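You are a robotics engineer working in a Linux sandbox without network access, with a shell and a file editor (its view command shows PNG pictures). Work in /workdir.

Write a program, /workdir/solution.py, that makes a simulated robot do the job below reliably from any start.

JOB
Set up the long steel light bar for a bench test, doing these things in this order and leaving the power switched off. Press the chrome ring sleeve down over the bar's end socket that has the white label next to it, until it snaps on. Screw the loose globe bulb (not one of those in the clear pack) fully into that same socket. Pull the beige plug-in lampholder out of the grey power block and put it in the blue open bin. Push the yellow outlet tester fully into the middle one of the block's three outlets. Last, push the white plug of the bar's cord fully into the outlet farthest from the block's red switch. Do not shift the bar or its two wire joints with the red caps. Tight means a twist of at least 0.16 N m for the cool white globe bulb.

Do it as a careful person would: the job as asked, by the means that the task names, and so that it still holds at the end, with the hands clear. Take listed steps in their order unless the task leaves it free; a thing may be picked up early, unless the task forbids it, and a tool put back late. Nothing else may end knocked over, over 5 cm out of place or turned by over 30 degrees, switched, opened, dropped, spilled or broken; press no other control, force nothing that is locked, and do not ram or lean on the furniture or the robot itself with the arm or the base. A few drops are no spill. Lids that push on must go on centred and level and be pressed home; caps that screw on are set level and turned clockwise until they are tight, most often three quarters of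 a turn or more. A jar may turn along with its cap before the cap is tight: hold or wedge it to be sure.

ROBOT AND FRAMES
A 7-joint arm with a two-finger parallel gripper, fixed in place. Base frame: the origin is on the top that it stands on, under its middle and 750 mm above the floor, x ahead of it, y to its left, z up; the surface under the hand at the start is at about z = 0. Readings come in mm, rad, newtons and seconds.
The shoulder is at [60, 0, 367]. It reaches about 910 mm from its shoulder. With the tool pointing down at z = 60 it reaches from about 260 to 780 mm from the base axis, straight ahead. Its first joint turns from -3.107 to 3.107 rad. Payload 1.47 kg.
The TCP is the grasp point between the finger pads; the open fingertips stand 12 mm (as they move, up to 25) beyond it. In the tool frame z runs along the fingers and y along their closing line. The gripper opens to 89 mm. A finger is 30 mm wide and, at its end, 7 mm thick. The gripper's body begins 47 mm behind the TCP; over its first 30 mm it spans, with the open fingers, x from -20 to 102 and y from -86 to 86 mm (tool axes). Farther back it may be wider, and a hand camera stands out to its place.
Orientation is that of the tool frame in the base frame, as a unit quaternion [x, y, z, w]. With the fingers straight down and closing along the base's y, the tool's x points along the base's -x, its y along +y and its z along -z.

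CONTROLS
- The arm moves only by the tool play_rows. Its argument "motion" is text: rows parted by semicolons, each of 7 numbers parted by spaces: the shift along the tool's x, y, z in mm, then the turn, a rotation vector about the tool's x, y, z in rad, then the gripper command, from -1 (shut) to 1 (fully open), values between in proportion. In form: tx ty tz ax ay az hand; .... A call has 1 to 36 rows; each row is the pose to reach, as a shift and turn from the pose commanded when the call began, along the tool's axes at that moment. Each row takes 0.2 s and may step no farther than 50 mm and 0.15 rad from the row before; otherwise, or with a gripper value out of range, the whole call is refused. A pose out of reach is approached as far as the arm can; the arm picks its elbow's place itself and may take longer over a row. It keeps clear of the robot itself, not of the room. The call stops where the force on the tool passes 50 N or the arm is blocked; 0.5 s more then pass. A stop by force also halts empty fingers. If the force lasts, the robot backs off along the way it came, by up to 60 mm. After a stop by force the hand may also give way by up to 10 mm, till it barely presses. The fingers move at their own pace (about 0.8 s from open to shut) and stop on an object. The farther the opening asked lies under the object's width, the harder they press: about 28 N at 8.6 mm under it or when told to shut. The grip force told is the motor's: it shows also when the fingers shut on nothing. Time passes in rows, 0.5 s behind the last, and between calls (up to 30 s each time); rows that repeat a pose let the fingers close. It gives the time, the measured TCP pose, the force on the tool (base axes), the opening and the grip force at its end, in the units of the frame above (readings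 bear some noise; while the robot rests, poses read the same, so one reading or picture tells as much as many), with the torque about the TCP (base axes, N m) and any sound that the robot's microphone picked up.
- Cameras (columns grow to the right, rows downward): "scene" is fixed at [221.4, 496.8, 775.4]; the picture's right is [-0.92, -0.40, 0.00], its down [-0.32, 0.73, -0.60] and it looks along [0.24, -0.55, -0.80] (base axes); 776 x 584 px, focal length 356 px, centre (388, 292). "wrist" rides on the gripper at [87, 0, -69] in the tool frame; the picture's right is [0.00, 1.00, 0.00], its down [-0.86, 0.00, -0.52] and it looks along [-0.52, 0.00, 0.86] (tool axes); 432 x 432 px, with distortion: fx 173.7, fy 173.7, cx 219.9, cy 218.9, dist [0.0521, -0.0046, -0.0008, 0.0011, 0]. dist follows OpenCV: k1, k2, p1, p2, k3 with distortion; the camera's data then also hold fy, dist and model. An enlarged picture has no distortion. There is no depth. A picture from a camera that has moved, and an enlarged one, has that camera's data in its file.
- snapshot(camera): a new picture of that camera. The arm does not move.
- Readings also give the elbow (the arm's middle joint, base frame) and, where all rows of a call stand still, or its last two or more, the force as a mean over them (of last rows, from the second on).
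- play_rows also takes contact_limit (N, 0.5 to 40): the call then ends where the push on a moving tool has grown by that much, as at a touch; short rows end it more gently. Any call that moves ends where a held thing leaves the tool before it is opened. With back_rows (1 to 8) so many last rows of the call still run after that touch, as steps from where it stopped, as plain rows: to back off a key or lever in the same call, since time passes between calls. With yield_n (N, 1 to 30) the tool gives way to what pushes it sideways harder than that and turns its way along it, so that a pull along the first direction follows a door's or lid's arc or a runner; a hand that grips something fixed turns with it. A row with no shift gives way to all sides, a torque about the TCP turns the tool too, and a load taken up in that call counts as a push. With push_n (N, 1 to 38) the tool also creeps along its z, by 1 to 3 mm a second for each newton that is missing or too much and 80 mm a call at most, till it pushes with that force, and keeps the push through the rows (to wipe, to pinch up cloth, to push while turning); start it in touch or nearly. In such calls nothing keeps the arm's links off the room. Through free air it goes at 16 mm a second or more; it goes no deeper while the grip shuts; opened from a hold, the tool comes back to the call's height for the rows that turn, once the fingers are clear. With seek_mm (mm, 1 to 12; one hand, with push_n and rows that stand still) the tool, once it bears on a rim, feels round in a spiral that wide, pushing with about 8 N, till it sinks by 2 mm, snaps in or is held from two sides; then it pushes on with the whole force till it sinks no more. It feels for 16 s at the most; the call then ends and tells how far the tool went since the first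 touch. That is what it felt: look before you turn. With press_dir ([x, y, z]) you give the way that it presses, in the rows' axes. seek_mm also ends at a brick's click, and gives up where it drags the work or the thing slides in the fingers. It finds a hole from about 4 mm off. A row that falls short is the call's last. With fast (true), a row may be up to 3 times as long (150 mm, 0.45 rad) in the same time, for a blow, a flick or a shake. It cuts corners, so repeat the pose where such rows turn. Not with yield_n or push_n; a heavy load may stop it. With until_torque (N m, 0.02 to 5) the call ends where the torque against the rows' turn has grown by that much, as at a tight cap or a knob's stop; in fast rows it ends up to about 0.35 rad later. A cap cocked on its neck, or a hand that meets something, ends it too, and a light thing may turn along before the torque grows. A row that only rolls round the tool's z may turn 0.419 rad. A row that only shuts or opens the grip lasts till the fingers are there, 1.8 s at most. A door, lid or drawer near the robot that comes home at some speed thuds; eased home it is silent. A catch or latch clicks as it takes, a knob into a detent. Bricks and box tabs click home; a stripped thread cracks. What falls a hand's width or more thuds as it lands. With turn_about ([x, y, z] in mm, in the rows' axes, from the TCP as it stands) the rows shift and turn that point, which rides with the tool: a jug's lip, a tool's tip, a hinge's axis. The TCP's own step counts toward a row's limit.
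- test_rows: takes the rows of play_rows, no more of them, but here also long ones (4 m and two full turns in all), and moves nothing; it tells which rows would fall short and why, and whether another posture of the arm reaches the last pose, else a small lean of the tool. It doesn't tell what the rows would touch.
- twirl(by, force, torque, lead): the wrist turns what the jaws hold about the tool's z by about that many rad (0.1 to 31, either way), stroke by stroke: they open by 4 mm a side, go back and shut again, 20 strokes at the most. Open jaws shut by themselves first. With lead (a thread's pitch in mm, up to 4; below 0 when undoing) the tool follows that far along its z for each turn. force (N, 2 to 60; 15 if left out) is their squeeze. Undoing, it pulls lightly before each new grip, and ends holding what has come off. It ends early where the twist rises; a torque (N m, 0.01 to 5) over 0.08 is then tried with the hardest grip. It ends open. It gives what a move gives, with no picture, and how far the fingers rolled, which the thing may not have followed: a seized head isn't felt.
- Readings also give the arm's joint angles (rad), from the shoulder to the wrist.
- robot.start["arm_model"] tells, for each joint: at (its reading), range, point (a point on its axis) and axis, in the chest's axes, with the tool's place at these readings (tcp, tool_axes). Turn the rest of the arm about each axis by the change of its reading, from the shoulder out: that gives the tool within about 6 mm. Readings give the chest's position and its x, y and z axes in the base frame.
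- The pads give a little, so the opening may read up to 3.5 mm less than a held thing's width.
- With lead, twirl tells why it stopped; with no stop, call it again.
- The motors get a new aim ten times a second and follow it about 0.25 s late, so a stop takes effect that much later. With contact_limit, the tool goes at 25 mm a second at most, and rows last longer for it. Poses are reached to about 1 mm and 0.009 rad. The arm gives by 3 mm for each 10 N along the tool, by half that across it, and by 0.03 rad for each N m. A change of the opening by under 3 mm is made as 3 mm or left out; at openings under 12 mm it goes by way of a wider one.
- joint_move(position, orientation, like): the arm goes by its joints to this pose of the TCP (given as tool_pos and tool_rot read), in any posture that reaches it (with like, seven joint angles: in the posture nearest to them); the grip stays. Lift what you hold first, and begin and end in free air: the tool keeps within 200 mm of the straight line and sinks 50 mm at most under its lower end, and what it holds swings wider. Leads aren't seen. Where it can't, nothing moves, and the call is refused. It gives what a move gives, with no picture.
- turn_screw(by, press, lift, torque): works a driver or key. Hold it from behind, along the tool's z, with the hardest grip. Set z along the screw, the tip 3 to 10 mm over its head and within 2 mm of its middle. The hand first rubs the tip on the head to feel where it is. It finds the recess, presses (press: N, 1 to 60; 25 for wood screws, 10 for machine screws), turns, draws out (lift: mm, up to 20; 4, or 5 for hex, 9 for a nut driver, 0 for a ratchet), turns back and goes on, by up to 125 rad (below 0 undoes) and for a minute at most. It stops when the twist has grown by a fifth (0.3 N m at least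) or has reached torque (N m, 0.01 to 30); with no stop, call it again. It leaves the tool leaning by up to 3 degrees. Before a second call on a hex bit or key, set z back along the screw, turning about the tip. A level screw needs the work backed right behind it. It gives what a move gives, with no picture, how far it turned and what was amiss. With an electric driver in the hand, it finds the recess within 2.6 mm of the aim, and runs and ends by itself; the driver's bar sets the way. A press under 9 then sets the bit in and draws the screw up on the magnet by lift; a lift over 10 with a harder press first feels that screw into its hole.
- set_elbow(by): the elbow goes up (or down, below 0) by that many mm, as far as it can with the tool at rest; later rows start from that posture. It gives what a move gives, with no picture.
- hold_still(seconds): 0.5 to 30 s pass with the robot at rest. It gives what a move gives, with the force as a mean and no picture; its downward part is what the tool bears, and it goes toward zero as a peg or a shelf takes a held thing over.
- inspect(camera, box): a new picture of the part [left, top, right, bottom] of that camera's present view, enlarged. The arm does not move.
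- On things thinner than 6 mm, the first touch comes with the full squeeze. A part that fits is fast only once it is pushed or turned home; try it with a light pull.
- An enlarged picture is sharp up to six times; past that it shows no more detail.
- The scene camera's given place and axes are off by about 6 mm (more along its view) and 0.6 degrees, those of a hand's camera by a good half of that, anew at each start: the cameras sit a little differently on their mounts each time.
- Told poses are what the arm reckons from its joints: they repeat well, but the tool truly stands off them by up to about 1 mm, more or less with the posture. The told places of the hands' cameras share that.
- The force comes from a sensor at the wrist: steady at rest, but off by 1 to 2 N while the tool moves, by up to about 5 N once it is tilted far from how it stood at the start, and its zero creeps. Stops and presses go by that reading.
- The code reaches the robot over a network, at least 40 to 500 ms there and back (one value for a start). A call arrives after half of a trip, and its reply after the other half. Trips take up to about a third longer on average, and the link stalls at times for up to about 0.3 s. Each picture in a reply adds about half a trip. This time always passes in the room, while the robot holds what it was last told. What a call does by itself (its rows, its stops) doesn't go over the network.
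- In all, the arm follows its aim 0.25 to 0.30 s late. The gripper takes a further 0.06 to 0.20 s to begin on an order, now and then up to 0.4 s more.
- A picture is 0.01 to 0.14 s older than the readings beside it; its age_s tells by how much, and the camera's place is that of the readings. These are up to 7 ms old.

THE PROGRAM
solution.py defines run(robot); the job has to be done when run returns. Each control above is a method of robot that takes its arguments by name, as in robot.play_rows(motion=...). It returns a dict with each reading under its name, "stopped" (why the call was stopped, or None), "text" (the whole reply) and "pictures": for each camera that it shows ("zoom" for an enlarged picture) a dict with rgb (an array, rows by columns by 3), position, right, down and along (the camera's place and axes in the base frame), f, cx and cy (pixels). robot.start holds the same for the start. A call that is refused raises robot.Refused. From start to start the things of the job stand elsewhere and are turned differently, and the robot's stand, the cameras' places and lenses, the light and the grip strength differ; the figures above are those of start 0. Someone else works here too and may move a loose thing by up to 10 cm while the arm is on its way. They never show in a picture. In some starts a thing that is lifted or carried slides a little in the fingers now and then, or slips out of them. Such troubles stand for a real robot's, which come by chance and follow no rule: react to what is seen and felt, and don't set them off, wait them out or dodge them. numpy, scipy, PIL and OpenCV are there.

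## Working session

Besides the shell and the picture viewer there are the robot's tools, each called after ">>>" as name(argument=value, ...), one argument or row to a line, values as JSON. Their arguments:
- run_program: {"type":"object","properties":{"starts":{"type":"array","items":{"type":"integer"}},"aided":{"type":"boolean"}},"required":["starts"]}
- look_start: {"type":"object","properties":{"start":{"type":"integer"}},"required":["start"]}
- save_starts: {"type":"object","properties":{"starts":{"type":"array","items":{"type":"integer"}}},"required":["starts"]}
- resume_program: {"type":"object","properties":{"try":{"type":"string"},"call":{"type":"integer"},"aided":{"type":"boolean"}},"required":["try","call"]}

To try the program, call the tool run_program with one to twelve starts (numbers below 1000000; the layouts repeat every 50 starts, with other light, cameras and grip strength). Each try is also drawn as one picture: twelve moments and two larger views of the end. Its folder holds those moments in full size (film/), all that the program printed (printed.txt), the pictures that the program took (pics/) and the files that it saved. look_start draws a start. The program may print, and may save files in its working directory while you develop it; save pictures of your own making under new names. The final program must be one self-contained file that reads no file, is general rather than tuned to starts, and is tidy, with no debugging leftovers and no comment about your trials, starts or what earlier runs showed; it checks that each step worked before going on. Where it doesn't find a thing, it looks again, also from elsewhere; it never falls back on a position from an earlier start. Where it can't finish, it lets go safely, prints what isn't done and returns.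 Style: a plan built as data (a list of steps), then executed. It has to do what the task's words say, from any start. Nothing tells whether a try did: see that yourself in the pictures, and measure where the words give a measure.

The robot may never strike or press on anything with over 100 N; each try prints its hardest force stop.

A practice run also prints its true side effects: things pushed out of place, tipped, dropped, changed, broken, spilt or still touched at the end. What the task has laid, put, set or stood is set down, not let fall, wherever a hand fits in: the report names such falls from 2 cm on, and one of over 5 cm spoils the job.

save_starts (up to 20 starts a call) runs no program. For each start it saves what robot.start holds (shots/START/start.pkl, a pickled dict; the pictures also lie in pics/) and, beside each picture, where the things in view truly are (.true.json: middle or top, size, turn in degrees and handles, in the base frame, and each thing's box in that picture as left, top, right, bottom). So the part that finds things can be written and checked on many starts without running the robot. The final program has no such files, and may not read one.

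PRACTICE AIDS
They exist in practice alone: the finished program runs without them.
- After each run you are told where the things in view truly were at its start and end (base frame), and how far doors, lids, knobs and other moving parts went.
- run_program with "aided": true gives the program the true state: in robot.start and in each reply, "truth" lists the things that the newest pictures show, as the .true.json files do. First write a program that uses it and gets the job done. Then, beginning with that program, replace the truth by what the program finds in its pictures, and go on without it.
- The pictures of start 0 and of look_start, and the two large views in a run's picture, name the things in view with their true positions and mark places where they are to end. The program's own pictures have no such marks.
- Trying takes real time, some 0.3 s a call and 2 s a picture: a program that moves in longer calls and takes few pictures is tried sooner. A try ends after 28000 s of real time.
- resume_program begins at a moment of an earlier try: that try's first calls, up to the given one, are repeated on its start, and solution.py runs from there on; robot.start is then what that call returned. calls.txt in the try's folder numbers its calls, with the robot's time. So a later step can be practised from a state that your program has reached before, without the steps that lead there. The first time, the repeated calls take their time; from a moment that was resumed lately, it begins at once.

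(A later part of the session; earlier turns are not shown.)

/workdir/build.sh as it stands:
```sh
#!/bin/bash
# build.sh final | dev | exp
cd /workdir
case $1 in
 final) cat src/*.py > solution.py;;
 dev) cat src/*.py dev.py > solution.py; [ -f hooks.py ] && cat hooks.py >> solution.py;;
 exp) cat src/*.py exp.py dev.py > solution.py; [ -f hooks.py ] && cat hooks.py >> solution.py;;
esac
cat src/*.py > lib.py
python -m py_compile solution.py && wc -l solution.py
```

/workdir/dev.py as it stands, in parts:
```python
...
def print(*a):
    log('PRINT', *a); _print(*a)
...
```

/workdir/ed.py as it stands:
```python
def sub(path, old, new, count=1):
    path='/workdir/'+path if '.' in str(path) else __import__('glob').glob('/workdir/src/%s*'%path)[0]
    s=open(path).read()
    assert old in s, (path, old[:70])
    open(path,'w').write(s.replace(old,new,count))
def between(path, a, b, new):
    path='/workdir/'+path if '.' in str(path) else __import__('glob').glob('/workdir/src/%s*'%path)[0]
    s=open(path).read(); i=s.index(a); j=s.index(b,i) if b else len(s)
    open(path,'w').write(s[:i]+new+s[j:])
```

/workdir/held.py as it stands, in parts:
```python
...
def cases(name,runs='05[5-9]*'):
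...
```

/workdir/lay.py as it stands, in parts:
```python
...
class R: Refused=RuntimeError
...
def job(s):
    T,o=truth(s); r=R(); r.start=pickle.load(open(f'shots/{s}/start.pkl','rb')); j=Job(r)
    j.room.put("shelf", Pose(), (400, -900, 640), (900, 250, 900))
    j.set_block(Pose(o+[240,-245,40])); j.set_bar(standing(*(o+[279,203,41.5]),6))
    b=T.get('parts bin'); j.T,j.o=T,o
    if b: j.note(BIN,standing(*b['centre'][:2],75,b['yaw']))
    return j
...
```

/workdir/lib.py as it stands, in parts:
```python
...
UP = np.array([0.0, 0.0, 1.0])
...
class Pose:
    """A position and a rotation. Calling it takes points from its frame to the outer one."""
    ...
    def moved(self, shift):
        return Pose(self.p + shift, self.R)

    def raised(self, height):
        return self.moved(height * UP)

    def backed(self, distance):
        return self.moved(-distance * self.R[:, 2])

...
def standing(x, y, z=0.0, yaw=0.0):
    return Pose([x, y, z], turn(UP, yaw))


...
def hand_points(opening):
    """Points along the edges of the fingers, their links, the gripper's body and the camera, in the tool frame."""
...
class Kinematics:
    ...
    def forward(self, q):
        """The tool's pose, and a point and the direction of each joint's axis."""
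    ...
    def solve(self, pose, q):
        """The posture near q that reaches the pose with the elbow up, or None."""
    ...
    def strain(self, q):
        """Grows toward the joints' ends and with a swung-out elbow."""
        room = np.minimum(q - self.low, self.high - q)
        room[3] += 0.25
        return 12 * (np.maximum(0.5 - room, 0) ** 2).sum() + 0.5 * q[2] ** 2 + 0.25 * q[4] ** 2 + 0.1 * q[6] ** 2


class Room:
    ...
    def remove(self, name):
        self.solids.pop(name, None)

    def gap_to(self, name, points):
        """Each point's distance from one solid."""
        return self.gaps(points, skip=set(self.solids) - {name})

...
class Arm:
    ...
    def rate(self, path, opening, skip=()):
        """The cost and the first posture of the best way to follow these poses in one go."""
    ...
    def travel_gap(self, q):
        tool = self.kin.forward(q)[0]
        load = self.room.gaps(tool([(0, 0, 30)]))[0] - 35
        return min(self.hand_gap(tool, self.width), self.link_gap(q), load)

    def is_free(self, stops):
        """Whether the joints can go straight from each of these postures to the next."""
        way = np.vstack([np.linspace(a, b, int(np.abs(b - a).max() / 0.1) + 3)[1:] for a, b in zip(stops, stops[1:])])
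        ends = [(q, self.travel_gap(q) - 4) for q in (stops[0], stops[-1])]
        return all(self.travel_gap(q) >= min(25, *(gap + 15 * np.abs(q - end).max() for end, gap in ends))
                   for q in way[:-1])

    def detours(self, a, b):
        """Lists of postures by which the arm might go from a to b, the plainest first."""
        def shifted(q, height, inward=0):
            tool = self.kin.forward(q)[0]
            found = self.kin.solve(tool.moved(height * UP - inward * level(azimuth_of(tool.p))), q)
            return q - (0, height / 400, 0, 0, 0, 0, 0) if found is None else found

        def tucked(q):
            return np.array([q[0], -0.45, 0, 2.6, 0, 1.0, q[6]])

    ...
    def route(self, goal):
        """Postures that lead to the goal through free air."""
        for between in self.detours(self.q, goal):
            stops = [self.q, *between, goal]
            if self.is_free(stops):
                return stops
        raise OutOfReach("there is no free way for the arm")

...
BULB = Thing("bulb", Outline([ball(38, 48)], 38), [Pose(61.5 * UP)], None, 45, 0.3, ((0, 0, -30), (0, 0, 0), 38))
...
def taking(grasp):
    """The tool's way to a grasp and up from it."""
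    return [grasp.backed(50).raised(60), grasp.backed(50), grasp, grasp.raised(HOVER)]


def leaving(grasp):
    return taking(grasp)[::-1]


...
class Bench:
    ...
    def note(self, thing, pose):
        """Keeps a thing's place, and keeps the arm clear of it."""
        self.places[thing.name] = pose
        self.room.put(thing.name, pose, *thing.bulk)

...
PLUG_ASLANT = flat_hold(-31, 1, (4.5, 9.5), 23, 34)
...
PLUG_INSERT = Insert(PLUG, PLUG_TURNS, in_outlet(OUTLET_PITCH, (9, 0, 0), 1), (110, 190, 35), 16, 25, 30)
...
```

```bash
cd /workdir && python - <<'E'
from ed import *
sub(2,'''        """Grows toward the joints' ends and with a swung-out elbow."""''','''        """Grows toward the joints' ends, with a swung-out elbow and with the wrist bent backward."""''')
sub(2,'''        return 12 * (np.maximum(0.5 - room, 0) ** 2).sum() + 0.5 * q[2] ** 2 + 0.25 * q[4] ** 2 + 0.1 * q[6] ** 2''',
'''        return (12 * (np.maximum(0.5 - room, 0) ** 2).sum() + 0.5 * q[2] ** 2 + 0.25 * q[4] ** 2 + 0.1 * q[6] ** 2
                + 4 * np.clip(-q[5], 0, 0.6))''')
E
./build.sh dev; cat > t7.py <<'E'
from lay import *
np.set_printoptions(precision=1)
for s in 0,7,6,2,16,33:
    j=job(s); a=j.arm; j.room.remove('lampholder'); j.note(BULB,Pose(j.bar.p+36*UP)); a.width=23
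    tool=(j.block@PLUG_INSERT.seat@PLUG_ASLANT.pose).raised(10); st=tool.moved(j.block.R@PLUG_INSERT.lead)
    a.q=np.array([0,.3,0,2.3,0,1,0]); c,goal=a.rate([st,*leaving(tool)[1:]],34,['block'])
    for x,y in (230,340),(215,380),(190,400):
        out=[]
        for h in 50,65,80,95,110,125,140:
            g=j.floor@standing(x,y,8,h)@PLUG_ASLANT.pose
            a.q=np.array([0,.3,0,2.3,0,1,0]); c,q=a.rate(taking(g),34)
            if q is None: out.append('%d: --'%h); continue
            for p in taking(g)[:3]+[g.raised(25)]: q=a.kin.solve(p,q)
            a.q=q
            for i,b in enumerate(a.detours(q,goal)):
                if a.is_free([q,*b,goal]) or i>40: break
            out.append('%d: c%.1f q6 %.1f r%d'%(h,c,q[5],i))
        print(s,x,y,*out,sep=' | ')
E
python t7.py
```

```text
1825 solution.py
0 | 230 | 340 | 50: c3.0 q6 -1.1 r22 | 65: c3.7 q6 -1.0 r32 | 80: c3.2 q6 1.0 r1 | 95: c2.2 q6 1.1 r8 | 110: -- | 125: -- | 140: --
0 | 215 | 380 | 50: c3.0 q6 -1.2 r22 | 65: c3.2 q6 -1.0 r32 | 80: c3.9 q6 1.0 r0 | 95: c2.5 q6 1.1 r1 | 110: -- | 125: -- | 140: --
0 | 190 | 400 | 50: c3.3 q6 -1.3 r10 | 65: c3.1 q6 -1.1 r22 | 80: c4.6 q6 -1.0 r32 | 95: c3.1 q6 1.0 r1 | 110: c2.2 q6 1.1 r8 | 125: -- | 140: --
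7 | 230 | 340 | 50: c3.1 q6 -1.0 r10 | 65: c3.4 q6 -1.0 r33 | 80: c2.8 q6 1.0 r1 | 95: c2.0 q6 1.2 r1 | 110: -- | 125: -- | 140: --
7 | 215 | 380 | 50: c3.0 q6 -1.1 r9 | 65: c3.3 q6 -1.0 r32 | 80: c3.4 q6 1.0 r1 | 95: c2.4 q6 1.1 r1 | 110: -- | 125: -- | 140: --
7 | 190 | 400 | 50: c3.0 q6 -1.2 r9 | 65: c3.3 q6 -1.0 r15 | 80: c3.6 q6 -1.0 r33 | 95: c2.8 q6 1.1 r1 | 110: c2.1 q6 1.2 r8 | 125: -- | 140: --
6 | 230 | 340 | 50: c2.9 q6 -1.2 r28 | 65: c3.1 q6 -1.0 r32 | 80: c3.4 q6 -1.0 r32 | 95: c2.3 q6 1.1 r8 | 110: -- | 125: -- | 140: --
6 | 215 | 380 | 50: c3.3 q6 -1.3 r15 | 65: c3.0 q6 -1.1 r38 | 80: c3.3 q6 -1.0 r32 | 95: c2.7 q6 1.0 r1 | 110: -- | 125: -- | 140: --
6 | 190 | 400 | 50: c3.6 q6 -1.4 r10 | 65: c2.9 q6 -1.1 r15 | 80: c3.3 q6 -1.0 r32 | 95: c3.3 q6 1.0 r0 | 110: c2.2 q6 1.1 r8 | 125: -- | 140: --
2 | 230 | 340 | 50: c2.5 q6 -1.0 r8 | 65: c4.4 q6 0.7 r1 | 80: c3.0 q6 0.7 r0 | 95: c1.8 q6 0.8 r8 | 110: -- | 125: -- | 140: --
2 | 215 | 380 | 50: c2.5 q6 -0.9 r8 | 65: c3.6 q6 -0.9 r8 | 80: c3.1 q6 0.7 r0 | 95: c1.8 q6 0.8 r0 | 110: -- | 125: -- | 140: --
2 | 190 | 400 | 50: c2.5 q6 -0.9 r3 | 65: c2.5 q6 -0.9 r8 | 80: c3.3 q6 0.7 r1 | 95: c1.9 q6 0.7 r0 | 110: c1.4 q6 0.9 r8 | 125: -- | 140: --
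16 | 230 | 340 | 50: c3.8 q6 -1.1 r10 | 65: c3.3 q6 -1.0 r32 | 80: c3.6 q6 -1.0 r33 | 95: c2.9 q6 1.1 r8 | 110: -- | 125: -- | 140: --
16 | 215 | 380 | 50: c8.4 q6 0.1 r13 | 65: c3.2 q6 -1.0 r22 | 80: c3.5 q6 -1.0 r32 | 95: c3.5 q6 1.0 r1 | 110: -- | 125: -- | 140: --
16 | 190 | 400 | 50: c8.7 q6 0.2 r13 | 65: c3.1 q6 -1.1 r32 | 80: c3.4 q6 -1.0 r32 | 95: c3.7 q6 -1.0 r33 | 110: c2.9 q6 1.1 r8 | 125: -- | 140: --
33 | 230 | 340 | 50: c4.5 q6 -1.1 r32 | 65: -- | 80: -- | 95: -- | 110: -- | 125: -- | 140: --
33 | 215 | 380 | 50: c3.0 q6 -1.2 r28 | 65: c4.0 q6 -1.0 r32 | 80: c5.5 q6 1.0 r0 | 95: c4.0 q6 1.1 r1 | 110: -- | 125: -- | 140: --
33 | 190 | 400 | 50: c3.3 q6 -1.3 r10 | 65: c3.1 q6 -1.1 r32 | 80: -- | 95: c3.1 q6 1.0 r1 | 110: c2.2 q6 1.1 r8 | 125: -- | 140: --
```

```bash
cd /workdir && python - <<'E'
from ed import *
between(2,'        middle = (a + b) / 2\n        yield []','    def route(self','''        def swung(q, to):
            return np.r_[to[0], q[1:]]

        middle = (a + b) / 2
        yield []
        for height in 50, 110, 180:
            yield [shifted(middle, height)]
            yield [shifted(a, height), shifted(b, height)]
        yield [shifted(a, -70, 130)]
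        yield [tucked(middle)]
        yield [swung(a, b)]
        yield [swung(b, a)]
        for lean in 0.25, 0.05:     # a wrist that bends over needs the room of a straight one
            yield [shifted(a, 60), np.array([middle[0], lean, 0, 2.6, middle[4], 0, middle[6]])]
        yield [shifted(a, 110), tucked(middle), shifted(b, 110)]
        yield [shifted(a, 110), tucked(a), tucked(b), shifted(b, 110)]
        scatter, limits = np.random.default_rng(0).normal, (self.kin.low + 0.1, self.kin.high - 0.1)
        for height in 60, 120:
            above = shifted(a, height), shifted(b, height)
            for spread in np.linspace(0.2, 0.6, 40):
                yield [above[0], np.clip(scatter((middle + tucked(middle)) / 2, 0.4), *limits), above[1]]
                yield [np.clip(scatter(q, spread), *limits) for q in (a, b)]

''')
E
./build.sh dev; sed -i 's/(230,340),(215,380),(190,400)/(230,340),(200,315)/; s/50,65,80,95,110,125,140/35,50,65,80,95/' t7.py; python t7.py
```

```text
1833 solution.py
0 | 230 | 340 | 35: c3.9 q6 -1.4 r14 | 50: c3.0 q6 -1.1 r17 | 65: c3.7 q6 -1.0 r17 | 80: c3.2 q6 1.0 r1 | 95: c2.2 q6 1.1 r8
0 | 200 | 315 | 35: c8.6 q6 0.2 r4 | 50: c3.1 q6 -1.1 r13 | 65: c3.7 q6 -1.0 r17 | 80: c3.6 q6 1.0 r1 | 95: c2.5 q6 1.1 r1
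7 | 230 | 340 | 35: c3.4 q6 -1.3 r13 | 50: c3.1 q6 -1.0 r14 | 65: c3.4 q6 -1.0 r41 | 80: c2.8 q6 1.0 r1 | 95: c2.0 q6 1.2 r1
7 | 200 | 315 | 35: c8.4 q6 0.1 r2 | 50: c3.2 q6 -1.0 r11 | 65: c3.5 q6 -1.0 r11 | 80: c3.0 q6 1.0 r1 | 95: c2.3 q6 1.2 r1
6 | 230 | 340 | 35: c4.4 q6 -1.4 r15 | 50: c2.9 q6 -1.2 r17 | 65: c3.1 q6 -1.0 r17 | 80: c3.4 q6 -1.0 r41 | 95: c2.3 q6 1.1 r8
6 | 200 | 315 | 35: -- | 50: c2.9 q6 -1.2 r13 | 65: c3.8 q6 -1.0 r14 | 80: c3.5 q6 -1.0 r17 | 95: c2.7 q6 1.1 r1
2 | 230 | 340 | 35: c2.6 q6 -0.9 r4 | 50: c2.5 q6 -1.0 r8 | 65: c4.4 q6 0.7 r1 | 80: c3.0 q6 0.7 r0 | 95: c1.8 q6 0.8 r8
2 | 200 | 315 | 35: c2.6 q6 -1.0 r4 | 50: c3.7 q6 -1.1 r8 | 65: c4.9 q6 0.8 r1 | 80: c3.5 q6 0.8 r0 | 95: c2.2 q6 0.8 r0
16 | 230 | 340 | 35: -- | 50: c3.8 q6 -1.1 r14 | 65: c3.3 q6 -1.0 r17 | 80: c3.6 q6 -1.0 r41 | 95: c2.9 q6 1.1 r8
16 | 200 | 315 | 35: -- | 50: c9.2 q6 -0.1 r41 | 65: c4.1 q6 -0.9 r14 | 80: c3.7 q6 -1.0 r33 | 95: c3.3 q6 1.0 r1
33 | 230 | 340 | 35: c3.9 q6 -1.4 r14 | 50: c4.5 q6 -1.1 r17 | 65: -- | 80: -- | 95: --
33 | 200 | 315 | 35: c9.3 q6 0.2 r4 | 50: -- | 65: -- | 80: -- | 95: --
```

```bash
cd /workdir && cat > t8.py <<'E'
from lay import *
np.set_printoptions(precision=2)
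rng=np.random.default_rng(0); cases=[]
for s in 0,7,6,2,16:
    j=job(s); a=j.arm; j.room.remove('lampholder'); j.note(BULB,Pose(j.bar.p+36*UP)); a.width=23
    tool=(j.block@PLUG_INSERT.seat@PLUG_ASLANT.pose).raised(10); st=tool.moved(j.block.R@PLUG_INSERT.lead)
    a.q=np.array([0,.3,0,2.3,0,1,0]); c,goal=a.rate([st,*leaving(tool)[1:]],34,['block'])
    for h in 50,65,80,95:
            g=j.floor@standing(230,340,8,h)@PLUG_ASLANT.pose
            a.q=np.array([0,.3,0,2.3,0,1,0]); c,q=a.rate(taking(g),34)
            for p in taking(g)[:3]+[g.raised(25)]: q=a.kin.solve(p,q)
            cases.append((s,h,j,q,goal,g.raised(25),st))
# cartesian drawing-in: tool pulled back along its axis first
for s,h,j,q,goal,g,st in cases:
    a=j.arm; out=[]
    for back in 0,60,120:
      for up in 30,70:
        q1=a.kin.solve(g.backed(back).raised(up-back*.5),q)
        if q1 is None: out.append('-'); continue
        way=np.linspace(q1,goal,14); P=[a.kin.forward(w)[0].p for w in way]
        out.append('%s g%d z%d'%('Y' if a.is_free([q,q1,goal]) else 'n',min(a.travel_gap(w) for w in way),max(p[2] for p in P)))
    print(s,h,q,*out,sep=' | ')
s,h,j,q,goal,g,st=cases[1]; a=j.arm
q1=a.kin.solve(g.raised(60),q)
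for w in np.linspace(q1,goal,8):
    t=a.kin.forward(w)[0]; print(w,t.p,{n:int(min(j.room.gap_to(n,t(hand_points(23))).min(),j.room.gap_to(n,t([0,0,30]))-35)) for n in ('table','mirror','dish','bin','bulb')})
E
python t8.py
```

```text
0 | 50 | [-0.45  1.04  0.04  2.45 -1.11 -1.12 -0.38] | n g-62 z110 | n g-36 z125 | n g-65 z110 | n g-40 z126 | n g-70 z110 | n g-43 z127
0 | 65 | [-0.5   1.05  0.03  2.19 -1.55 -1.   -0.12] | n g-44 z110 | n g-37 z125 | n g-42 z110 | n g-22 z126 | n g-45 z110 | n g-47 z127
0 | 80 | [-0.33  0.67  0.08  2.27  1.35  1.01 -2.89] | Y g31 z110 | Y g31 z125 | Y g31 z110 | Y g31 z126 | Y g31 z110 | Y g31 z127
0 | 95 | [-0.31  0.74  0.07  2.1   1.06  1.11 -2.8 ] | Y g25 z110 | Y g27 z125 | n g23 z110 | n g24 z126 | n g20 z110 | n g22 z127
7 | 50 | [-0.63  1.04  0.04  2.37 -1.32 -1.04 -0.31] | n g-59 z110 | n g-32 z125 | n g-59 z110 | n g-32 z126 | n g-60 z110 | n g-31 z127
7 | 65 | [-0.61  1.07  0.02  2.08 -1.73 -1.01 -0.01] | n g-37 z110 | n g-36 z125 | n g-32 z110 | n g-29 z126 | n g-55 z110 | n g-40 z127
7 | 80 | [-0.46  0.69  0.09  2.22  1.2   1.05 -2.86] | Y g31 z110 | Y g31 z125 | Y g31 z110 | Y g31 z126 | Y g31 z110 | Y g31 z127
7 | 95 | [-0.42  0.77  0.07  2.04  0.95  1.16 -2.79] | Y g26 z110 | Y g28 z125 | n g23 z110 | Y g25 z126 | n g21 z110 | n g22 z127
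6 | 50 | [-0.24  1.05  0.04  2.49 -0.91 -1.21 -0.39] | n g-61 z110 | n g-37 z125 | n g-68 z110 | n g-43 z126 | n g-77 z110 | n g-51 z127
6 | 65 | [-0.35  1.04  0.03  2.27 -1.36 -1.03 -0.2 ] | n g-49 z110 | n g-31 z125 | n g-49 z110 | n g-22 z126 | n g-49 z110 | n g-38 z127
6 | 80 | [-0.33  1.1   0.02  1.96 -1.77 -1.03  0.09] | n g-64 z110 | n g-69 z125 | n g-56 z110 | n g-63 z126 | n g-44 z110 | n g-47 z127
6 | 95 | [-0.19  0.73  0.07  2.13  1.18  1.07 -2.81] | n g24 z110 | Y g27 z125 | n g22 z110 | n g24 z126 | n g20 z110 | n g22 z127
2 | 50 | [ 0.89  1.09 -0.01  2.01  0.01 -0.99  0.01] | n g-40 z110 | n g-20 z125 | n g-49 z110 | n g-27 z126 | n g-59 z110 | n g-36 z127
2 | 65 | [ 0.94  0.82 -0.14  1.94  2.67  0.7  -2.83] | Y g30 z127 | Y g31 z151 | Y g31 z125 | Y g31 z150 | Y g29 z124 | Y g31 z150
2 | 80 | [ 0.72  0.84  0.01  1.87  2.22  0.72 -2.75] | Y g31 z118 | Y g31 z140 | Y g31 z116 | Y g31 z139 | Y g24 z114 | Y g30 z138
2 | 95 | [ 0.62  0.9   0.04  1.76  1.79  0.82 -2.6 ] | n g21 z110 | n g23 z128 | n g19 z110 | n g21 z128 | n g17 z110 | n g18 z128
16 | 50 | [-0.56  1.07  0.06  2.6  -1.11 -1.14 -0.58] | n g-68 z110 | n g-44 z125 | n g-71 z110 | n g-47 z126 | n g-75 z110 | n g-49 z127
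16 | 65 | [-0.6   1.04  0.04  2.37 -1.54 -0.98 -0.31] | n g-54 z110 | n g-27 z125 | n g-50 z110 | n g-23 z126 | n g-46 z110 | n g-39 z127
16 | 80 | [-0.52  1.07  0.02  2.08 -1.9  -1.01 -0.01] | n g-59 z110 | n g-61 z125 | n g-51 z110 | n g-59 z126 | n g-42 z110 | n g-45 z127
16 | 95 | [-0.37  0.67  0.11  2.26  1.06  1.06 -2.89] | n g24 z110 | Y g27 z125 | n g21 z110 | n g23 z126 | n g19 z110 | n g21 z127
[-0.48  0.85  0.02  2.29 -1.6  -1.02 -0.  ] [462.81  79.73 115.38] {'table': 64, 'mirror': 66, 'dish': 137, 'bin': 146, 'bulb': 146}
[-0.41  0.78  0.02  2.3  -1.37 -0.72 -0.01] [509.38  46.88  73.02] {'table': 16, 'mirror': 17, 'dish': 100, 'bin': 133, 'bulb': 180}
[-0.35  0.7   0.01  2.3  -1.15 -0.43 -0.01] [537.08   1.87  48.05] {'table': -13, 'mirror': -9, 'dish': 75, 'bin': 120, 'bulb': 221}
[-0.28  0.63  0.01  2.31 -0.92 -0.14 -0.01] [540.81 -41.61  39.18] {'table': -24, 'mirror': -33, 'dish': 44, 'bin': 102, 'bulb': 250}
[-0.21  0.55  0.01  2.31 -0.69  0.15 -0.01] [520.44 -70.77  42.78] {'table': -21, 'mirror': -21, 'dish': 10, 'bin': 80, 'bulb': 258}
[-0.15  0.48  0.01  2.31 -0.46  0.45 -0.01] [480.46 -76.2   55.72] {'table': -8, 'mirror': -11, 'dish': 11, 'bin': 74, 'bulb': 243}
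[-0.08  0.4   0.    2.32 -0.23  0.74 -0.01] [428.38 -53.66  77.53] {'table': 14, 'mirror': 17, 'dish': 71, 'bin': 91, 'bulb': 207}
[-0.01  0.33 -0.    2.32 -0.01  1.03 -0.01] [372.31  -5.   110.91] {'table': 50, 'mirror': 63, 'dish': 120, 'bin': 138, 'bulb': 149}
```

```bash
cd /workdir && ls && wc -l src/* && cat build.sh && cat src/1_geometry.py src/2_arm.py
```

```text
__pycache__
base.py
bp.py
build.sh
dev.py
dv.py
ed.py
exp.py
exp_collect.py
held.py
held2.py
hm.py
hooks.py
kin.py
lay.py
lg.sh
lg2.sh
lib.py
log.txt
mont.py
mounts.pkl
off.py
om.py
pics
plan.py
pt.py
pt2.py
pt3.py
res.py
runs
sh.sh
shots
show.py
solution.py
sp.py
src
src_v1
start0
t1.py
t2.py
t3.py
t4.py
t5.py
t6.py
t7.py
t8.py
tab.py
tab2.py
tab3.py
tophook.py
v
vis.py
  126 src/1_geometry.py
  363 src/2_arm.py
  297 src/3_eye.py
  112 src/4_things.py
  310 src/5_bench.py
  502 src/6_job.py
 1710 total
#!/bin/bash
# build.sh final | dev | exp
cd /workdir
case $1 in
 final) cat src/*.py > solution.py;;
 dev) cat src/*.py dev.py > solution.py; [ -f hooks.py ] && cat hooks.py >> solution.py;;
 exp) cat src/*.py exp.py dev.py > solution.py; [ -f hooks.py ] && cat hooks.py >> solution.py;;
esac
cat src/*.py > lib.py
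python -m py_compile solution.py && wc -l solution.py
"""Sets up a steel light bar for a bench test.

The hand camera finds every thing; the arm then works through the list of
steps in build_plan(). Lengths are in mm, forces in N and named angles in
degrees. All places are in the base frame unless a thing's own frame is named.
"""
import itertools
from collections import namedtuple
from functools import lru_cache, partial

import cv2
import numpy as np
from scipy import ndimage, optimize
from scipy.spatial.transform import Rotation

UP = np.array([0.0, 0.0, 1.0])
norm = np.linalg.norm


class Trouble(Exception):
    """Something did not go as it should; the step may be tried again."""


class OutOfReach(Trouble):
    """The arm has no way to a pose."""


class Moved(Trouble):
    """A thing is not where it was seen."""


class BadHold(Trouble):
    """A thing has to be laid down and taken anew."""


# ---------------------------------------------------------------- geometry

def unit(v):
    v = np.asarray(v, float)
    return v / np.maximum(norm(v, axis=-1, keepdims=True), 1e-9)


def level(azimuth):
    """The level direction with this azimuth."""
    return np.array([np.cos(np.radians(azimuth)), np.sin(np.radians(azimuth)), 0.0])


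def azimuth_of(v):
    return np.degrees(np.arctan2(v[1], v[0]))


def wrapped(angle):
    return (angle + 180) % 360 - 180


def turn(axis, angle):
    return cv2.Rodrigues(unit(axis) * np.radians(angle))[0]


def turn_vector(R):
    return Rotation.from_matrix(R).as_rotvec()


def axes_from(z, x):
    """The rotation with this z axis whose x axis lies nearest to x."""
    z = unit(z)
    x = unit(x - z * (z @ x))
    return np.column_stack([x, np.cross(z, x), z])


def pointing_down(azimuth, tilt=0.0):
    """Tool axes with the camera on the side of azimuth and the fingers tilted to that side."""
    return turn(UP, azimuth) @ turn([0, 1, 0], -tilt) @ np.diag([1.0, -1.0, -1.0])


def grid(*spans):
    return np.array(list(itertools.product(*spans)), float)


class Pose:
    """A position and a rotation. Calling it takes points from its frame to the outer one."""

    def __init__(self, p=(0, 0, 0), R=np.eye(3)):
        self.p, self.R = np.array(p, float), np.array(R, float)

    def __call__(self, points):
        return np.asarray(points, float) @ self.R.T + self.p

    def __matmul__(self, other):
        return Pose(self(other.p), self.R @ other.R)

    def local(self, points):
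        return (np.asarray(points, float) - self.p) @ self.R

    def inverse(self):
        return Pose(-self.p @ self.R, self.R.T)

    def moved(self, shift):
        return Pose(self.p + shift, self.R)

    def raised(self, height):
        return self.moved(height * UP)

    def backed(self, distance):
        return self.moved(-distance * self.R[:, 2])

    def angle_to(self, other):
        return np.degrees(norm(turn_vector(self.R.T @ other.R)))

    @property
    def yaw(self):
        return azimuth_of(self.R[:, 0])


def standing(x, y, z=0.0, yaw=0.0):
    return Pose([x, y, z], turn(UP, yaw))


def curve(start, points, end, step=50):
    """Poses from start to end by way of some points, turning evenly as they go."""
    corners = np.array([start.p, *points, end.p])
    marks = np.r_[0, np.cumsum(norm(np.diff(corners, axis=0), axis=1) + 1e-6)]
    whole = turn_vector(start.R.T @ end.R)
    return [Pose([np.interp(share * marks[-1], marks, values) for values in corners.T],
                 start.R @ Rotation.from_rotvec(share * whole).as_matrix())
            for share in np.linspace(0, 1, int(max(marks[-1] / step, norm(whole) / 0.3)) + 2)[1:]]


# ---------------------------------------------------------------- the arm and the room

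FULL_OPENING = 88.9
WRIST_LENGTH = 247.0        # from the TCP back to the wrist's bend
ELBOW_RANGE = 0.82, 3.06    # rad; it jams where stretched straight, and the arm meets itself where folded


def tip_length(width):
    """How far the fingertips stand beyond the TCP at this opening."""
    return np.sqrt(55 ** 2 - (width / 2 - 9) ** 2) - 30


@lru_cache(maxsize=None)
def hand_points(opening):
    """Points along the edges of the fingers, their links, the gripper's body and the camera, in the tool frame."""
    half, tip, knuckle = opening / 2, tip_length(opening), (52 + 0.39 * opening, -42 - 0.3 * opening)
    edges = [[(x, half + 7, tip), (x, half + 13, tip - 10), (x, half + 13, tip - 43)] for x in (-16, 0, 16)]
    edges += [[(x, half + 13, tip - 43), (x, *knuckle), (x, 50, -90)] for x in (-7, 7)]
    edges += [[(-33, 45, -150), (-20, 50, -48), (30, 50, -48), (37, 45, -150)], [(0, 50, -48), (0, 52, -170)],
              [(-20, 15, -48), (-57, 18, -83), (-57, 18, -120)],
              [(30, 15, -48), (80, 21, -76), (98, 21, -65), (110, 21, -87), (90, 21, -101), (37, 15, -128)]]
    points = np.vstack([np.linspace(a, b, int(norm(np.subtract(b, a)) / 25) + 2)
                        for edge in edges for a, b in zip(edge, edge[1:])])
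    return np.unique(np.vstack([points, points * (1, -1, 1)]), axis=0)


class Kinematics:
    """Joint angles to tool pose and back."""

    def __init__(self, start):
        model, chest = start["arm_model"], np.array(start["chest position"])
        self.rest = np.array(model["at"])
        self.low, self.high = np.array(model["range"]).T
        self.low[3], self.high[3] = ELBOW_RANGE
        self.points, self.axes = np.array(model["point"]) + chest, unit(model["axis"])
        self.tool = Pose(np.array(model["tcp"]) + chest, np.array(model["tool_axes"]).T)
        self.shoulder = self.points[1]

    def forward(self, q):
        """The tool's pose, and a point and the direction of each joint's axis."""
        turns = Rotation.from_rotvec(self.axes * (q - self.rest)[:, None]).as_matrix()
        R, t = np.eye(3), np.zeros(3)
        points, axes = np.empty((2, 7, 3))
        for i in range(7):
            points[i], axes[i] = R @ self.points[i] + t, R @ self.axes[i]
            R = R @ turns[i]
            t = points[i] - R @ self.points[i]
        return Pose(t, R) @ self.tool, points, axes

    def solve(self, pose, q):
        """The posture near q that reaches the pose with the elbow up, or None."""
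        for attempt in range(45):
            tool, points, axes = self.forward(q)
            miss = np.r_[(pose.p - tool.p) / 300, cv2.Rodrigues(pose.R @ tool.R.T)[0].ravel()]
            jacobian = np.vstack([np.cross(axes, tool.p - points).T / 300, axes.T])
            inverse = np.linalg.solve(jacobian @ jacobian.T + 1e-3 * np.eye(6), jacobian).T
            step = inverse @ miss
            if attempt < 25:
                ease = np.clip(q, self.low + 0.3, self.high - 0.3) - q
                ease[2] -= 0.5 * q[2]
                step += 0.8 * (ease - inverse @ jacobian @ ease)
            size = np.abs(step).max()
            if size < 0.01 and np.abs(miss).max() < 0.002:
                return q
            q = np.clip(q + step * min(1, 0.5 / max(size, 1e-9)), self.low + 0.03, self.high - 0.03)
        return None

    def postures(self, pose):
        """The different postures that reach a pose."""
        wrist = pose.backed(WRIST_LENGTH).p - self.shoulder
        found = []
        if norm(wrist) > 780:
            return found
        for twist, bend in (0, 1.2), (1.3, 1.0), (-1.3, 1.0), (0, -0.6):
            seed = np.array([np.arctan2(wrist[1], wrist[0]), 0, 0, 2.1, twist, bend, 0])
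            x = self.forward(seed)[0].R.T @ pose.R[:, 0]
            roll = np.arctan2(x[1], x[0])
            for seed[6] in [roll] if abs(roll) < 2.2 else [2.6, -2.6]:
                q = self.solve(pose, seed.copy())
                if q is not None and all(np.abs(q - other).max() > 0.3 for other in found):
                    found.append(q)
        return found

    def strain(self, q):
        """Grows toward the joints' ends, with a swung-out elbow and with the wrist bent backward."""
        room = np.minimum(q - self.low, self.high - q)
        room[3] += 0.25
        return (12 * (np.maximum(0.5 - room, 0) ** 2).sum() + 0.5 * q[2] ** 2 + 0.25 * q[4] ** 2 + 0.1 * q[6] ** 2
                + 4 * np.clip(-q[5], 0, 0.6))


class Room:
    """What the arm has to keep clear of, as named boxes with rounded edges."""

    def __init__(self):
        self.solids = {}
        self.put("table", Pose(), (-2000, -2000, -100), (2000, 2000, 0))

    def put(self, name, pose, low, high, rounding=0.0):
        self.solids[name] = pose, np.array(low, float), np.array(high, float), rounding

    def remove(self, name):
        self.solids.pop(name, None)

    def gap_to(self, name, points):
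        """Each point's distance from one solid."""
        return self.gaps(points, skip=set(self.solids) - {name})

    def gaps(self, points, skip=()):
        """Each point's distance from the nearest solid."""
        poses, low, high, rounding = zip(*(solid for name, solid in self.solids.items() if name not in skip))
        local = (np.atleast_2d(points) - np.array([[pose.p] for pose in poses])) @ np.array([pose.R for pose in poses])
        beyond = np.maximum(np.array(low)[:, None] - local, local - np.array(high)[:, None])
        gaps = norm(np.maximum(beyond, 0), axis=2) + np.minimum(beyond.max(axis=2), 0)
        return (gaps - np.array(rounding)[:, None]).min(axis=0).reshape(np.shape(points)[:-1])


class Arm:
    """Plans and makes the moves, and keeps the newest readings."""

    def __init__(self, robot):
        self.robot, self.kin, self.room = robot, Kinematics(robot.start), Room()
        self.sounds, self.refused = "", []
        self.take(robot.start)
        self.aim = self.pose    # the pose last commanded
        self.opening = self.width if self.reply["finger_force"] < 5 else 0.0
        self.room.put("column", Pose(self.kin.shoulder), (0, 0, -400), (0, 0, 30), 70)
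        self.room.put("stand", Pose(), (-145, -218, 0), (135, 218, 100))
        eye = np.array(robot.start["pictures"]["scene"]["position"])
        post = np.array([-105, np.sign(eye[1]) * 170, eye[2] + 40])
        self.room.put("post", Pose(post), (0, 0, -1000), (0, 0, 0), 30)
        self.room.put("boom", Pose(post, axes_from(eye - post, UP)), (0, 0, 0), (0, 0, norm(eye - post)), 45)

    def take(self, reply):
        self.reply = reply
        self.pose = Pose(reply["tool_pos"], Rotation.from_quat(reply["tool_rot"]).as_matrix())
        self.q, self.width = np.array(reply["joint angles"]), reply["gripper_width"]
        self.force, self.moment = np.array(reply["contact_force"]), np.array(reply["moment"])
        self.sounds += "".join(line for line in reply["text"].splitlines() if line.startswith("heard"))
        return reply

    # Planning

    def hand_gap(self, pose, opening, skip=()):
        """The least distance between the hand and the room; fingertips may go near the table."""
        points = hand_points(round(opening))
        gaps = self.room.gaps(pose(points), (*skip, "table"))
        wrist = self.room.gaps(pose([(0, 0, -z) for z in (160, 190, 220, WRIST_LENGTH)]), skip) - 44
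        return min(gaps.min(), wrist.min(), pose(points[points[:, 2] < -35])[:, 2].min())

    def link_gap(self, q, skip=()):
        """The least distance between the forearm and the room."""
        points = self.kin.forward(q)[1]
        forearm = np.linspace(points[3], points[4], 7)
        return min(self.room.gaps(forearm[:4], (*skip, "column")).min(),
                   self.room.gaps(forearm[4:], skip).min()) - 55

    def rate(self, path, opening, skip=()):
        """The cost and the first posture of the best way to follow these poses in one go."""
        best = np.inf, None
        gap = min(self.hand_gap(pose, opening, skip) for pose in path if pose is not self.pose)
        if gap < 3:
            return best
        for first in [self.q] if path[0] is self.pose else self.kin.postures(path[0]):
            if any(np.abs(first - q).max() < 0.15 for q in self.refused):
                continue
            q, worst, least = first, 0.0, gap
            for pose in path:
                before, q = q, self.kin.solve(pose, q)
                if q is None or np.abs(q - before).max() > 1.7:
                    break
                worst, least = max(worst, self.kin.strain(q)), min(least, self.link_gap(q, skip) + 3)
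            else:
                cost = worst + max(0.0, 20 - least) / 10 + 0.02 * ((first - self.q) ** 2).sum()
                if least >= 3 and cost < best[0]:
                    best = cost, first
        return best

    def choose(self, options, opening, skip=(), good=0.5):
        """Picks among (penalty, paths, label); gives the label, its very first pose and the posture there.

        Every path of an option has to be within reach. A cost within `good` of
        the best that could still come ends the search.
        """
        best = np.inf, None
        for penalty, paths, label in sorted(options, key=lambda option: option[0]):
            if penalty + good >= best[0]:
                break
            total, postures = penalty, []
            for path in paths:
                cost, q = self.rate(path, opening, skip)
                total += cost / len(paths)
                postures.append(q)
                if total >= best[0]:
                    break
            else:
                best = total, label, paths[0][0], postures[0]
        if best[1] is None:
            raise OutOfReach("there is no way to reach it")
        return best[1:]

    def leant(self, tips, R, axis=None):
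        """The tool with its fingertips at a point, leant about an axis as far as the arm's reach calls for."""
        axis = np.cross(UP, tips - self.kin.shoulder) if axis is None else axis
        for lean in sorted(range(-60, 61, 3), key=abs):
            tool = Pose(tips, turn(axis, lean) @ R).backed(tip_length(18)).raised(15 * abs(level(lean)[1]))
            if 290 < norm(tool.backed(WRIST_LENGTH).p - self.kin.shoulder) < 695:
                break
        return tool

    def travel_gap(self, q):
        tool = self.kin.forward(q)[0]
        load = self.room.gaps(tool([(0, 0, 30)]))[0] - 35
        return min(self.hand_gap(tool, self.width), self.link_gap(q), load)

    def is_free(self, stops):
        """Whether the joints can go straight from each of these postures to the next."""
        way = np.vstack([np.linspace(a, b, int(np.abs(b - a).max() / 0.1) + 3)[1:] for a, b in zip(stops, stops[1:])])
        ends = [(q, self.travel_gap(q) - 4) for q in (stops[0], stops[-1])]
        return all(self.travel_gap(q) >= min(25, *(gap + 15 * np.abs(q - end).max() for end, gap in ends))
                   for q in way[:-1])

    def detours(self, a, b):
        """Lists of postures by which the arm might go from a to b, the plainest first."""
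        def shifted(q, height, inward=0):
            tool = self.kin.forward(q)[0]
            found = self.kin.solve(tool.moved(height * UP - inward * level(azimuth_of(tool.p))), q)
            return q - (0, height / 400, 0, 0, 0, 0, 0) if found is None else found

        def tucked(q):
            return np.array([q[0], -0.45, 0, 2.6, 0, 1.0, q[6]])

        def swung(q, to):
            return np.r_[to[0], q[1:]]

        middle = (a + b) / 2
        yield []
        for height in 50, 110, 180:
            yield [shifted(middle, height)]
            yield [shifted(a, height), shifted(b, height)]
        yield [shifted(a, -70, 130)]
        yield [tucked(middle)]
        yield [swung(a, b)]
        yield [swung(b, a)]
        for lean in 0.25, 0.05:     # a wrist that bends over needs the room of a straight one
            yield [shifted(a, 60), np.array([middle[0], lean, 0, 2.6, middle[4], 0, middle[6]])]
        yield [shifted(a, 110), tucked(middle), shifted(b, 110)]
        yield [shifted(a, 110), tucked(a), tucked(b), shifted(b, 110)]
        scatter, limits = np.random.default_rng(0).normal, (self.kin.low + 0.1, self.kin.high - 0.1)
        for height in 60, 120:
            above = shifted(a, height), shifted(b, height)
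            for spread in np.linspace(0.2, 0.6, 40):
                yield [above[0], np.clip(scatter((middle + tucked(middle)) / 2, 0.4), *limits), above[1]]
                yield [np.clip(scatter(q, spread), *limits) for q in (a, b)]

    def route(self, goal):
        """Postures that lead to the goal through free air."""
        for between in self.detours(self.q, goal):
            stops = [self.q, *between, goal]
            if self.is_free(stops):
                return stops
        raise OutOfReach("there is no free way for the arm")

    # Moving

    def approach(self, options, opening, skip=()):
        """Travels to the beginning of the best option that there is a way to, and gives its label."""
        for _ in range(5):
            label, pose, posture = self.choose(options, opening, skip)
            try:
                self.travel(pose, posture)
                return label
            except OutOfReach:
                self.refused.append(posture)
        raise OutOfReach("there is no free way for the arm")

    def travel(self, pose, goal):
        """Goes through free air to a pose, in the given posture."""
        stops = self.route(goal)
        postures = [q for a, b in zip(stops, stops[1:])
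                    for q in np.linspace(a, b, int(np.abs(b - a)[:6].max() / 0.6) + 2)[1:]]
        for q in postures:
            tool = pose if q is postures[-1] else self.kin.forward(q)[0]
            quaternion = Rotation.from_matrix(tool.R).as_quat()
            try:
                self.take(self.robot.joint_move(position=tool.p.tolist(), orientation=quaternion.tolist(),
                                                like=q.tolist()))
                self.aim = self.pose if self.reply["stopped"] else tool
            except self.robot.Refused as refusal:
                way = [self.pose, *curve(self.pose, [], tool)]
                if self.rate(way, self.width)[1] is None:
                    raise OutOfReach(f"a move was refused: {refusal}") from None
                self.line(tool, stride=25)
            if self.reply["stopped"]:
                raise Trouble(f"a move was stopped: {self.reply['stopped']}")

    def play(self, rows, **options):
        """Plays rows of a shift and a turn along the tool's axes; tells whether they were stopped."""
        hand = np.clip(2 * self.opening / FULL_OPENING - 1, -1, 1)
        motion = "; ".join(" ".join(f"{value:.5f}" for value in (*row, hand)) for row in rows)
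        reply = self.take(self.robot.play_rows(motion=motion, **options))
        end = self.aim @ Pose(rows[-1][:3], Rotation.from_rotvec(rows[-1][3:]).as_matrix())
        short = "out of reach" in reply["text"]
        self.aim = self.pose if reply["stopped"] or short or "push_n" in options else end
        if short and not reply["stopped"] and norm(self.pose.p - end.p) > 3:
            raise Trouble("the arm fell short of a pose")
        return bool(reply["stopped"])

    def line(self, pose, stride=40.0, touch=None):
        """Goes straight to a pose. With touch, a push of that size ends it; tells whether one did."""
        options = {"contact_limit": touch} if touch else {}
        while True:
            end = np.r_[self.aim.local(pose.p), turn_vector(self.aim.R.T @ pose.R)]
            if norm(end[:3]) < 0.2 and norm(end[3:]) < 0.003:
                return False
            count = int(max(norm(end[:3]) / stride, norm(end[3:]) / min(0.13, stride / 150))) + 1
            stopped = self.play(np.linspace(np.zeros(6), end, count + 1)[1:37], **options)
            if stopped or count <= 36:
                return stopped

    def settle(self, pose):
        """In free air, takes out what is left between the tool and a pose close by."""
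        self.line(pose, stride=10)
        for _ in range(3):
            if norm(self.pose.p - pose.p) > 1.2 or self.pose.angle_to(pose) > 0.8:
                self.aim = self.pose
                self.line(pose, stride=10)

    def grip(self, opening):
        """Sets the opening (0 shuts the fingers on what lies between them) and gives the width."""
        self.opening = opening
        self.play(np.zeros((2, 6)))
        return self.width

    def nudge(self, shift, **options):
        """One row that shifts the tool's aim; tells whether it was stopped."""
        return self.play([np.r_[shift @ self.aim.R, 0, 0, 0]], **options)

    def press(self, most):
        """Pushes straight down, ever harder, till the force is `most`.

        The arm bends aside under the load, so its aim is led the other way.
        """
        place, idle = self.pose.p.copy(), self.force[2]
        for _ in range(60):
            load, bend = self.force[2] - idle, self.aim.p - self.pose.p
            step = np.clip((most - load) / 4, 1.0, 1.5)
            aside = 0.8 * (place - self.pose.p) + step * bend / max(-bend[2], 3)
            if load >= most or self.nudge(np.r_[np.clip(aside[:2], -2, 2), -step]):
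                return

    def add_load(self, share):
        """Changes the present push by a share of itself."""
        self.nudge(share * (self.aim.p - self.pose.p))

    def listen(self):
        self.sounds = ""

    def heard(self, sound):
        """Whether this sound has come since the last listen()."""
        return sound in self.sounds
```

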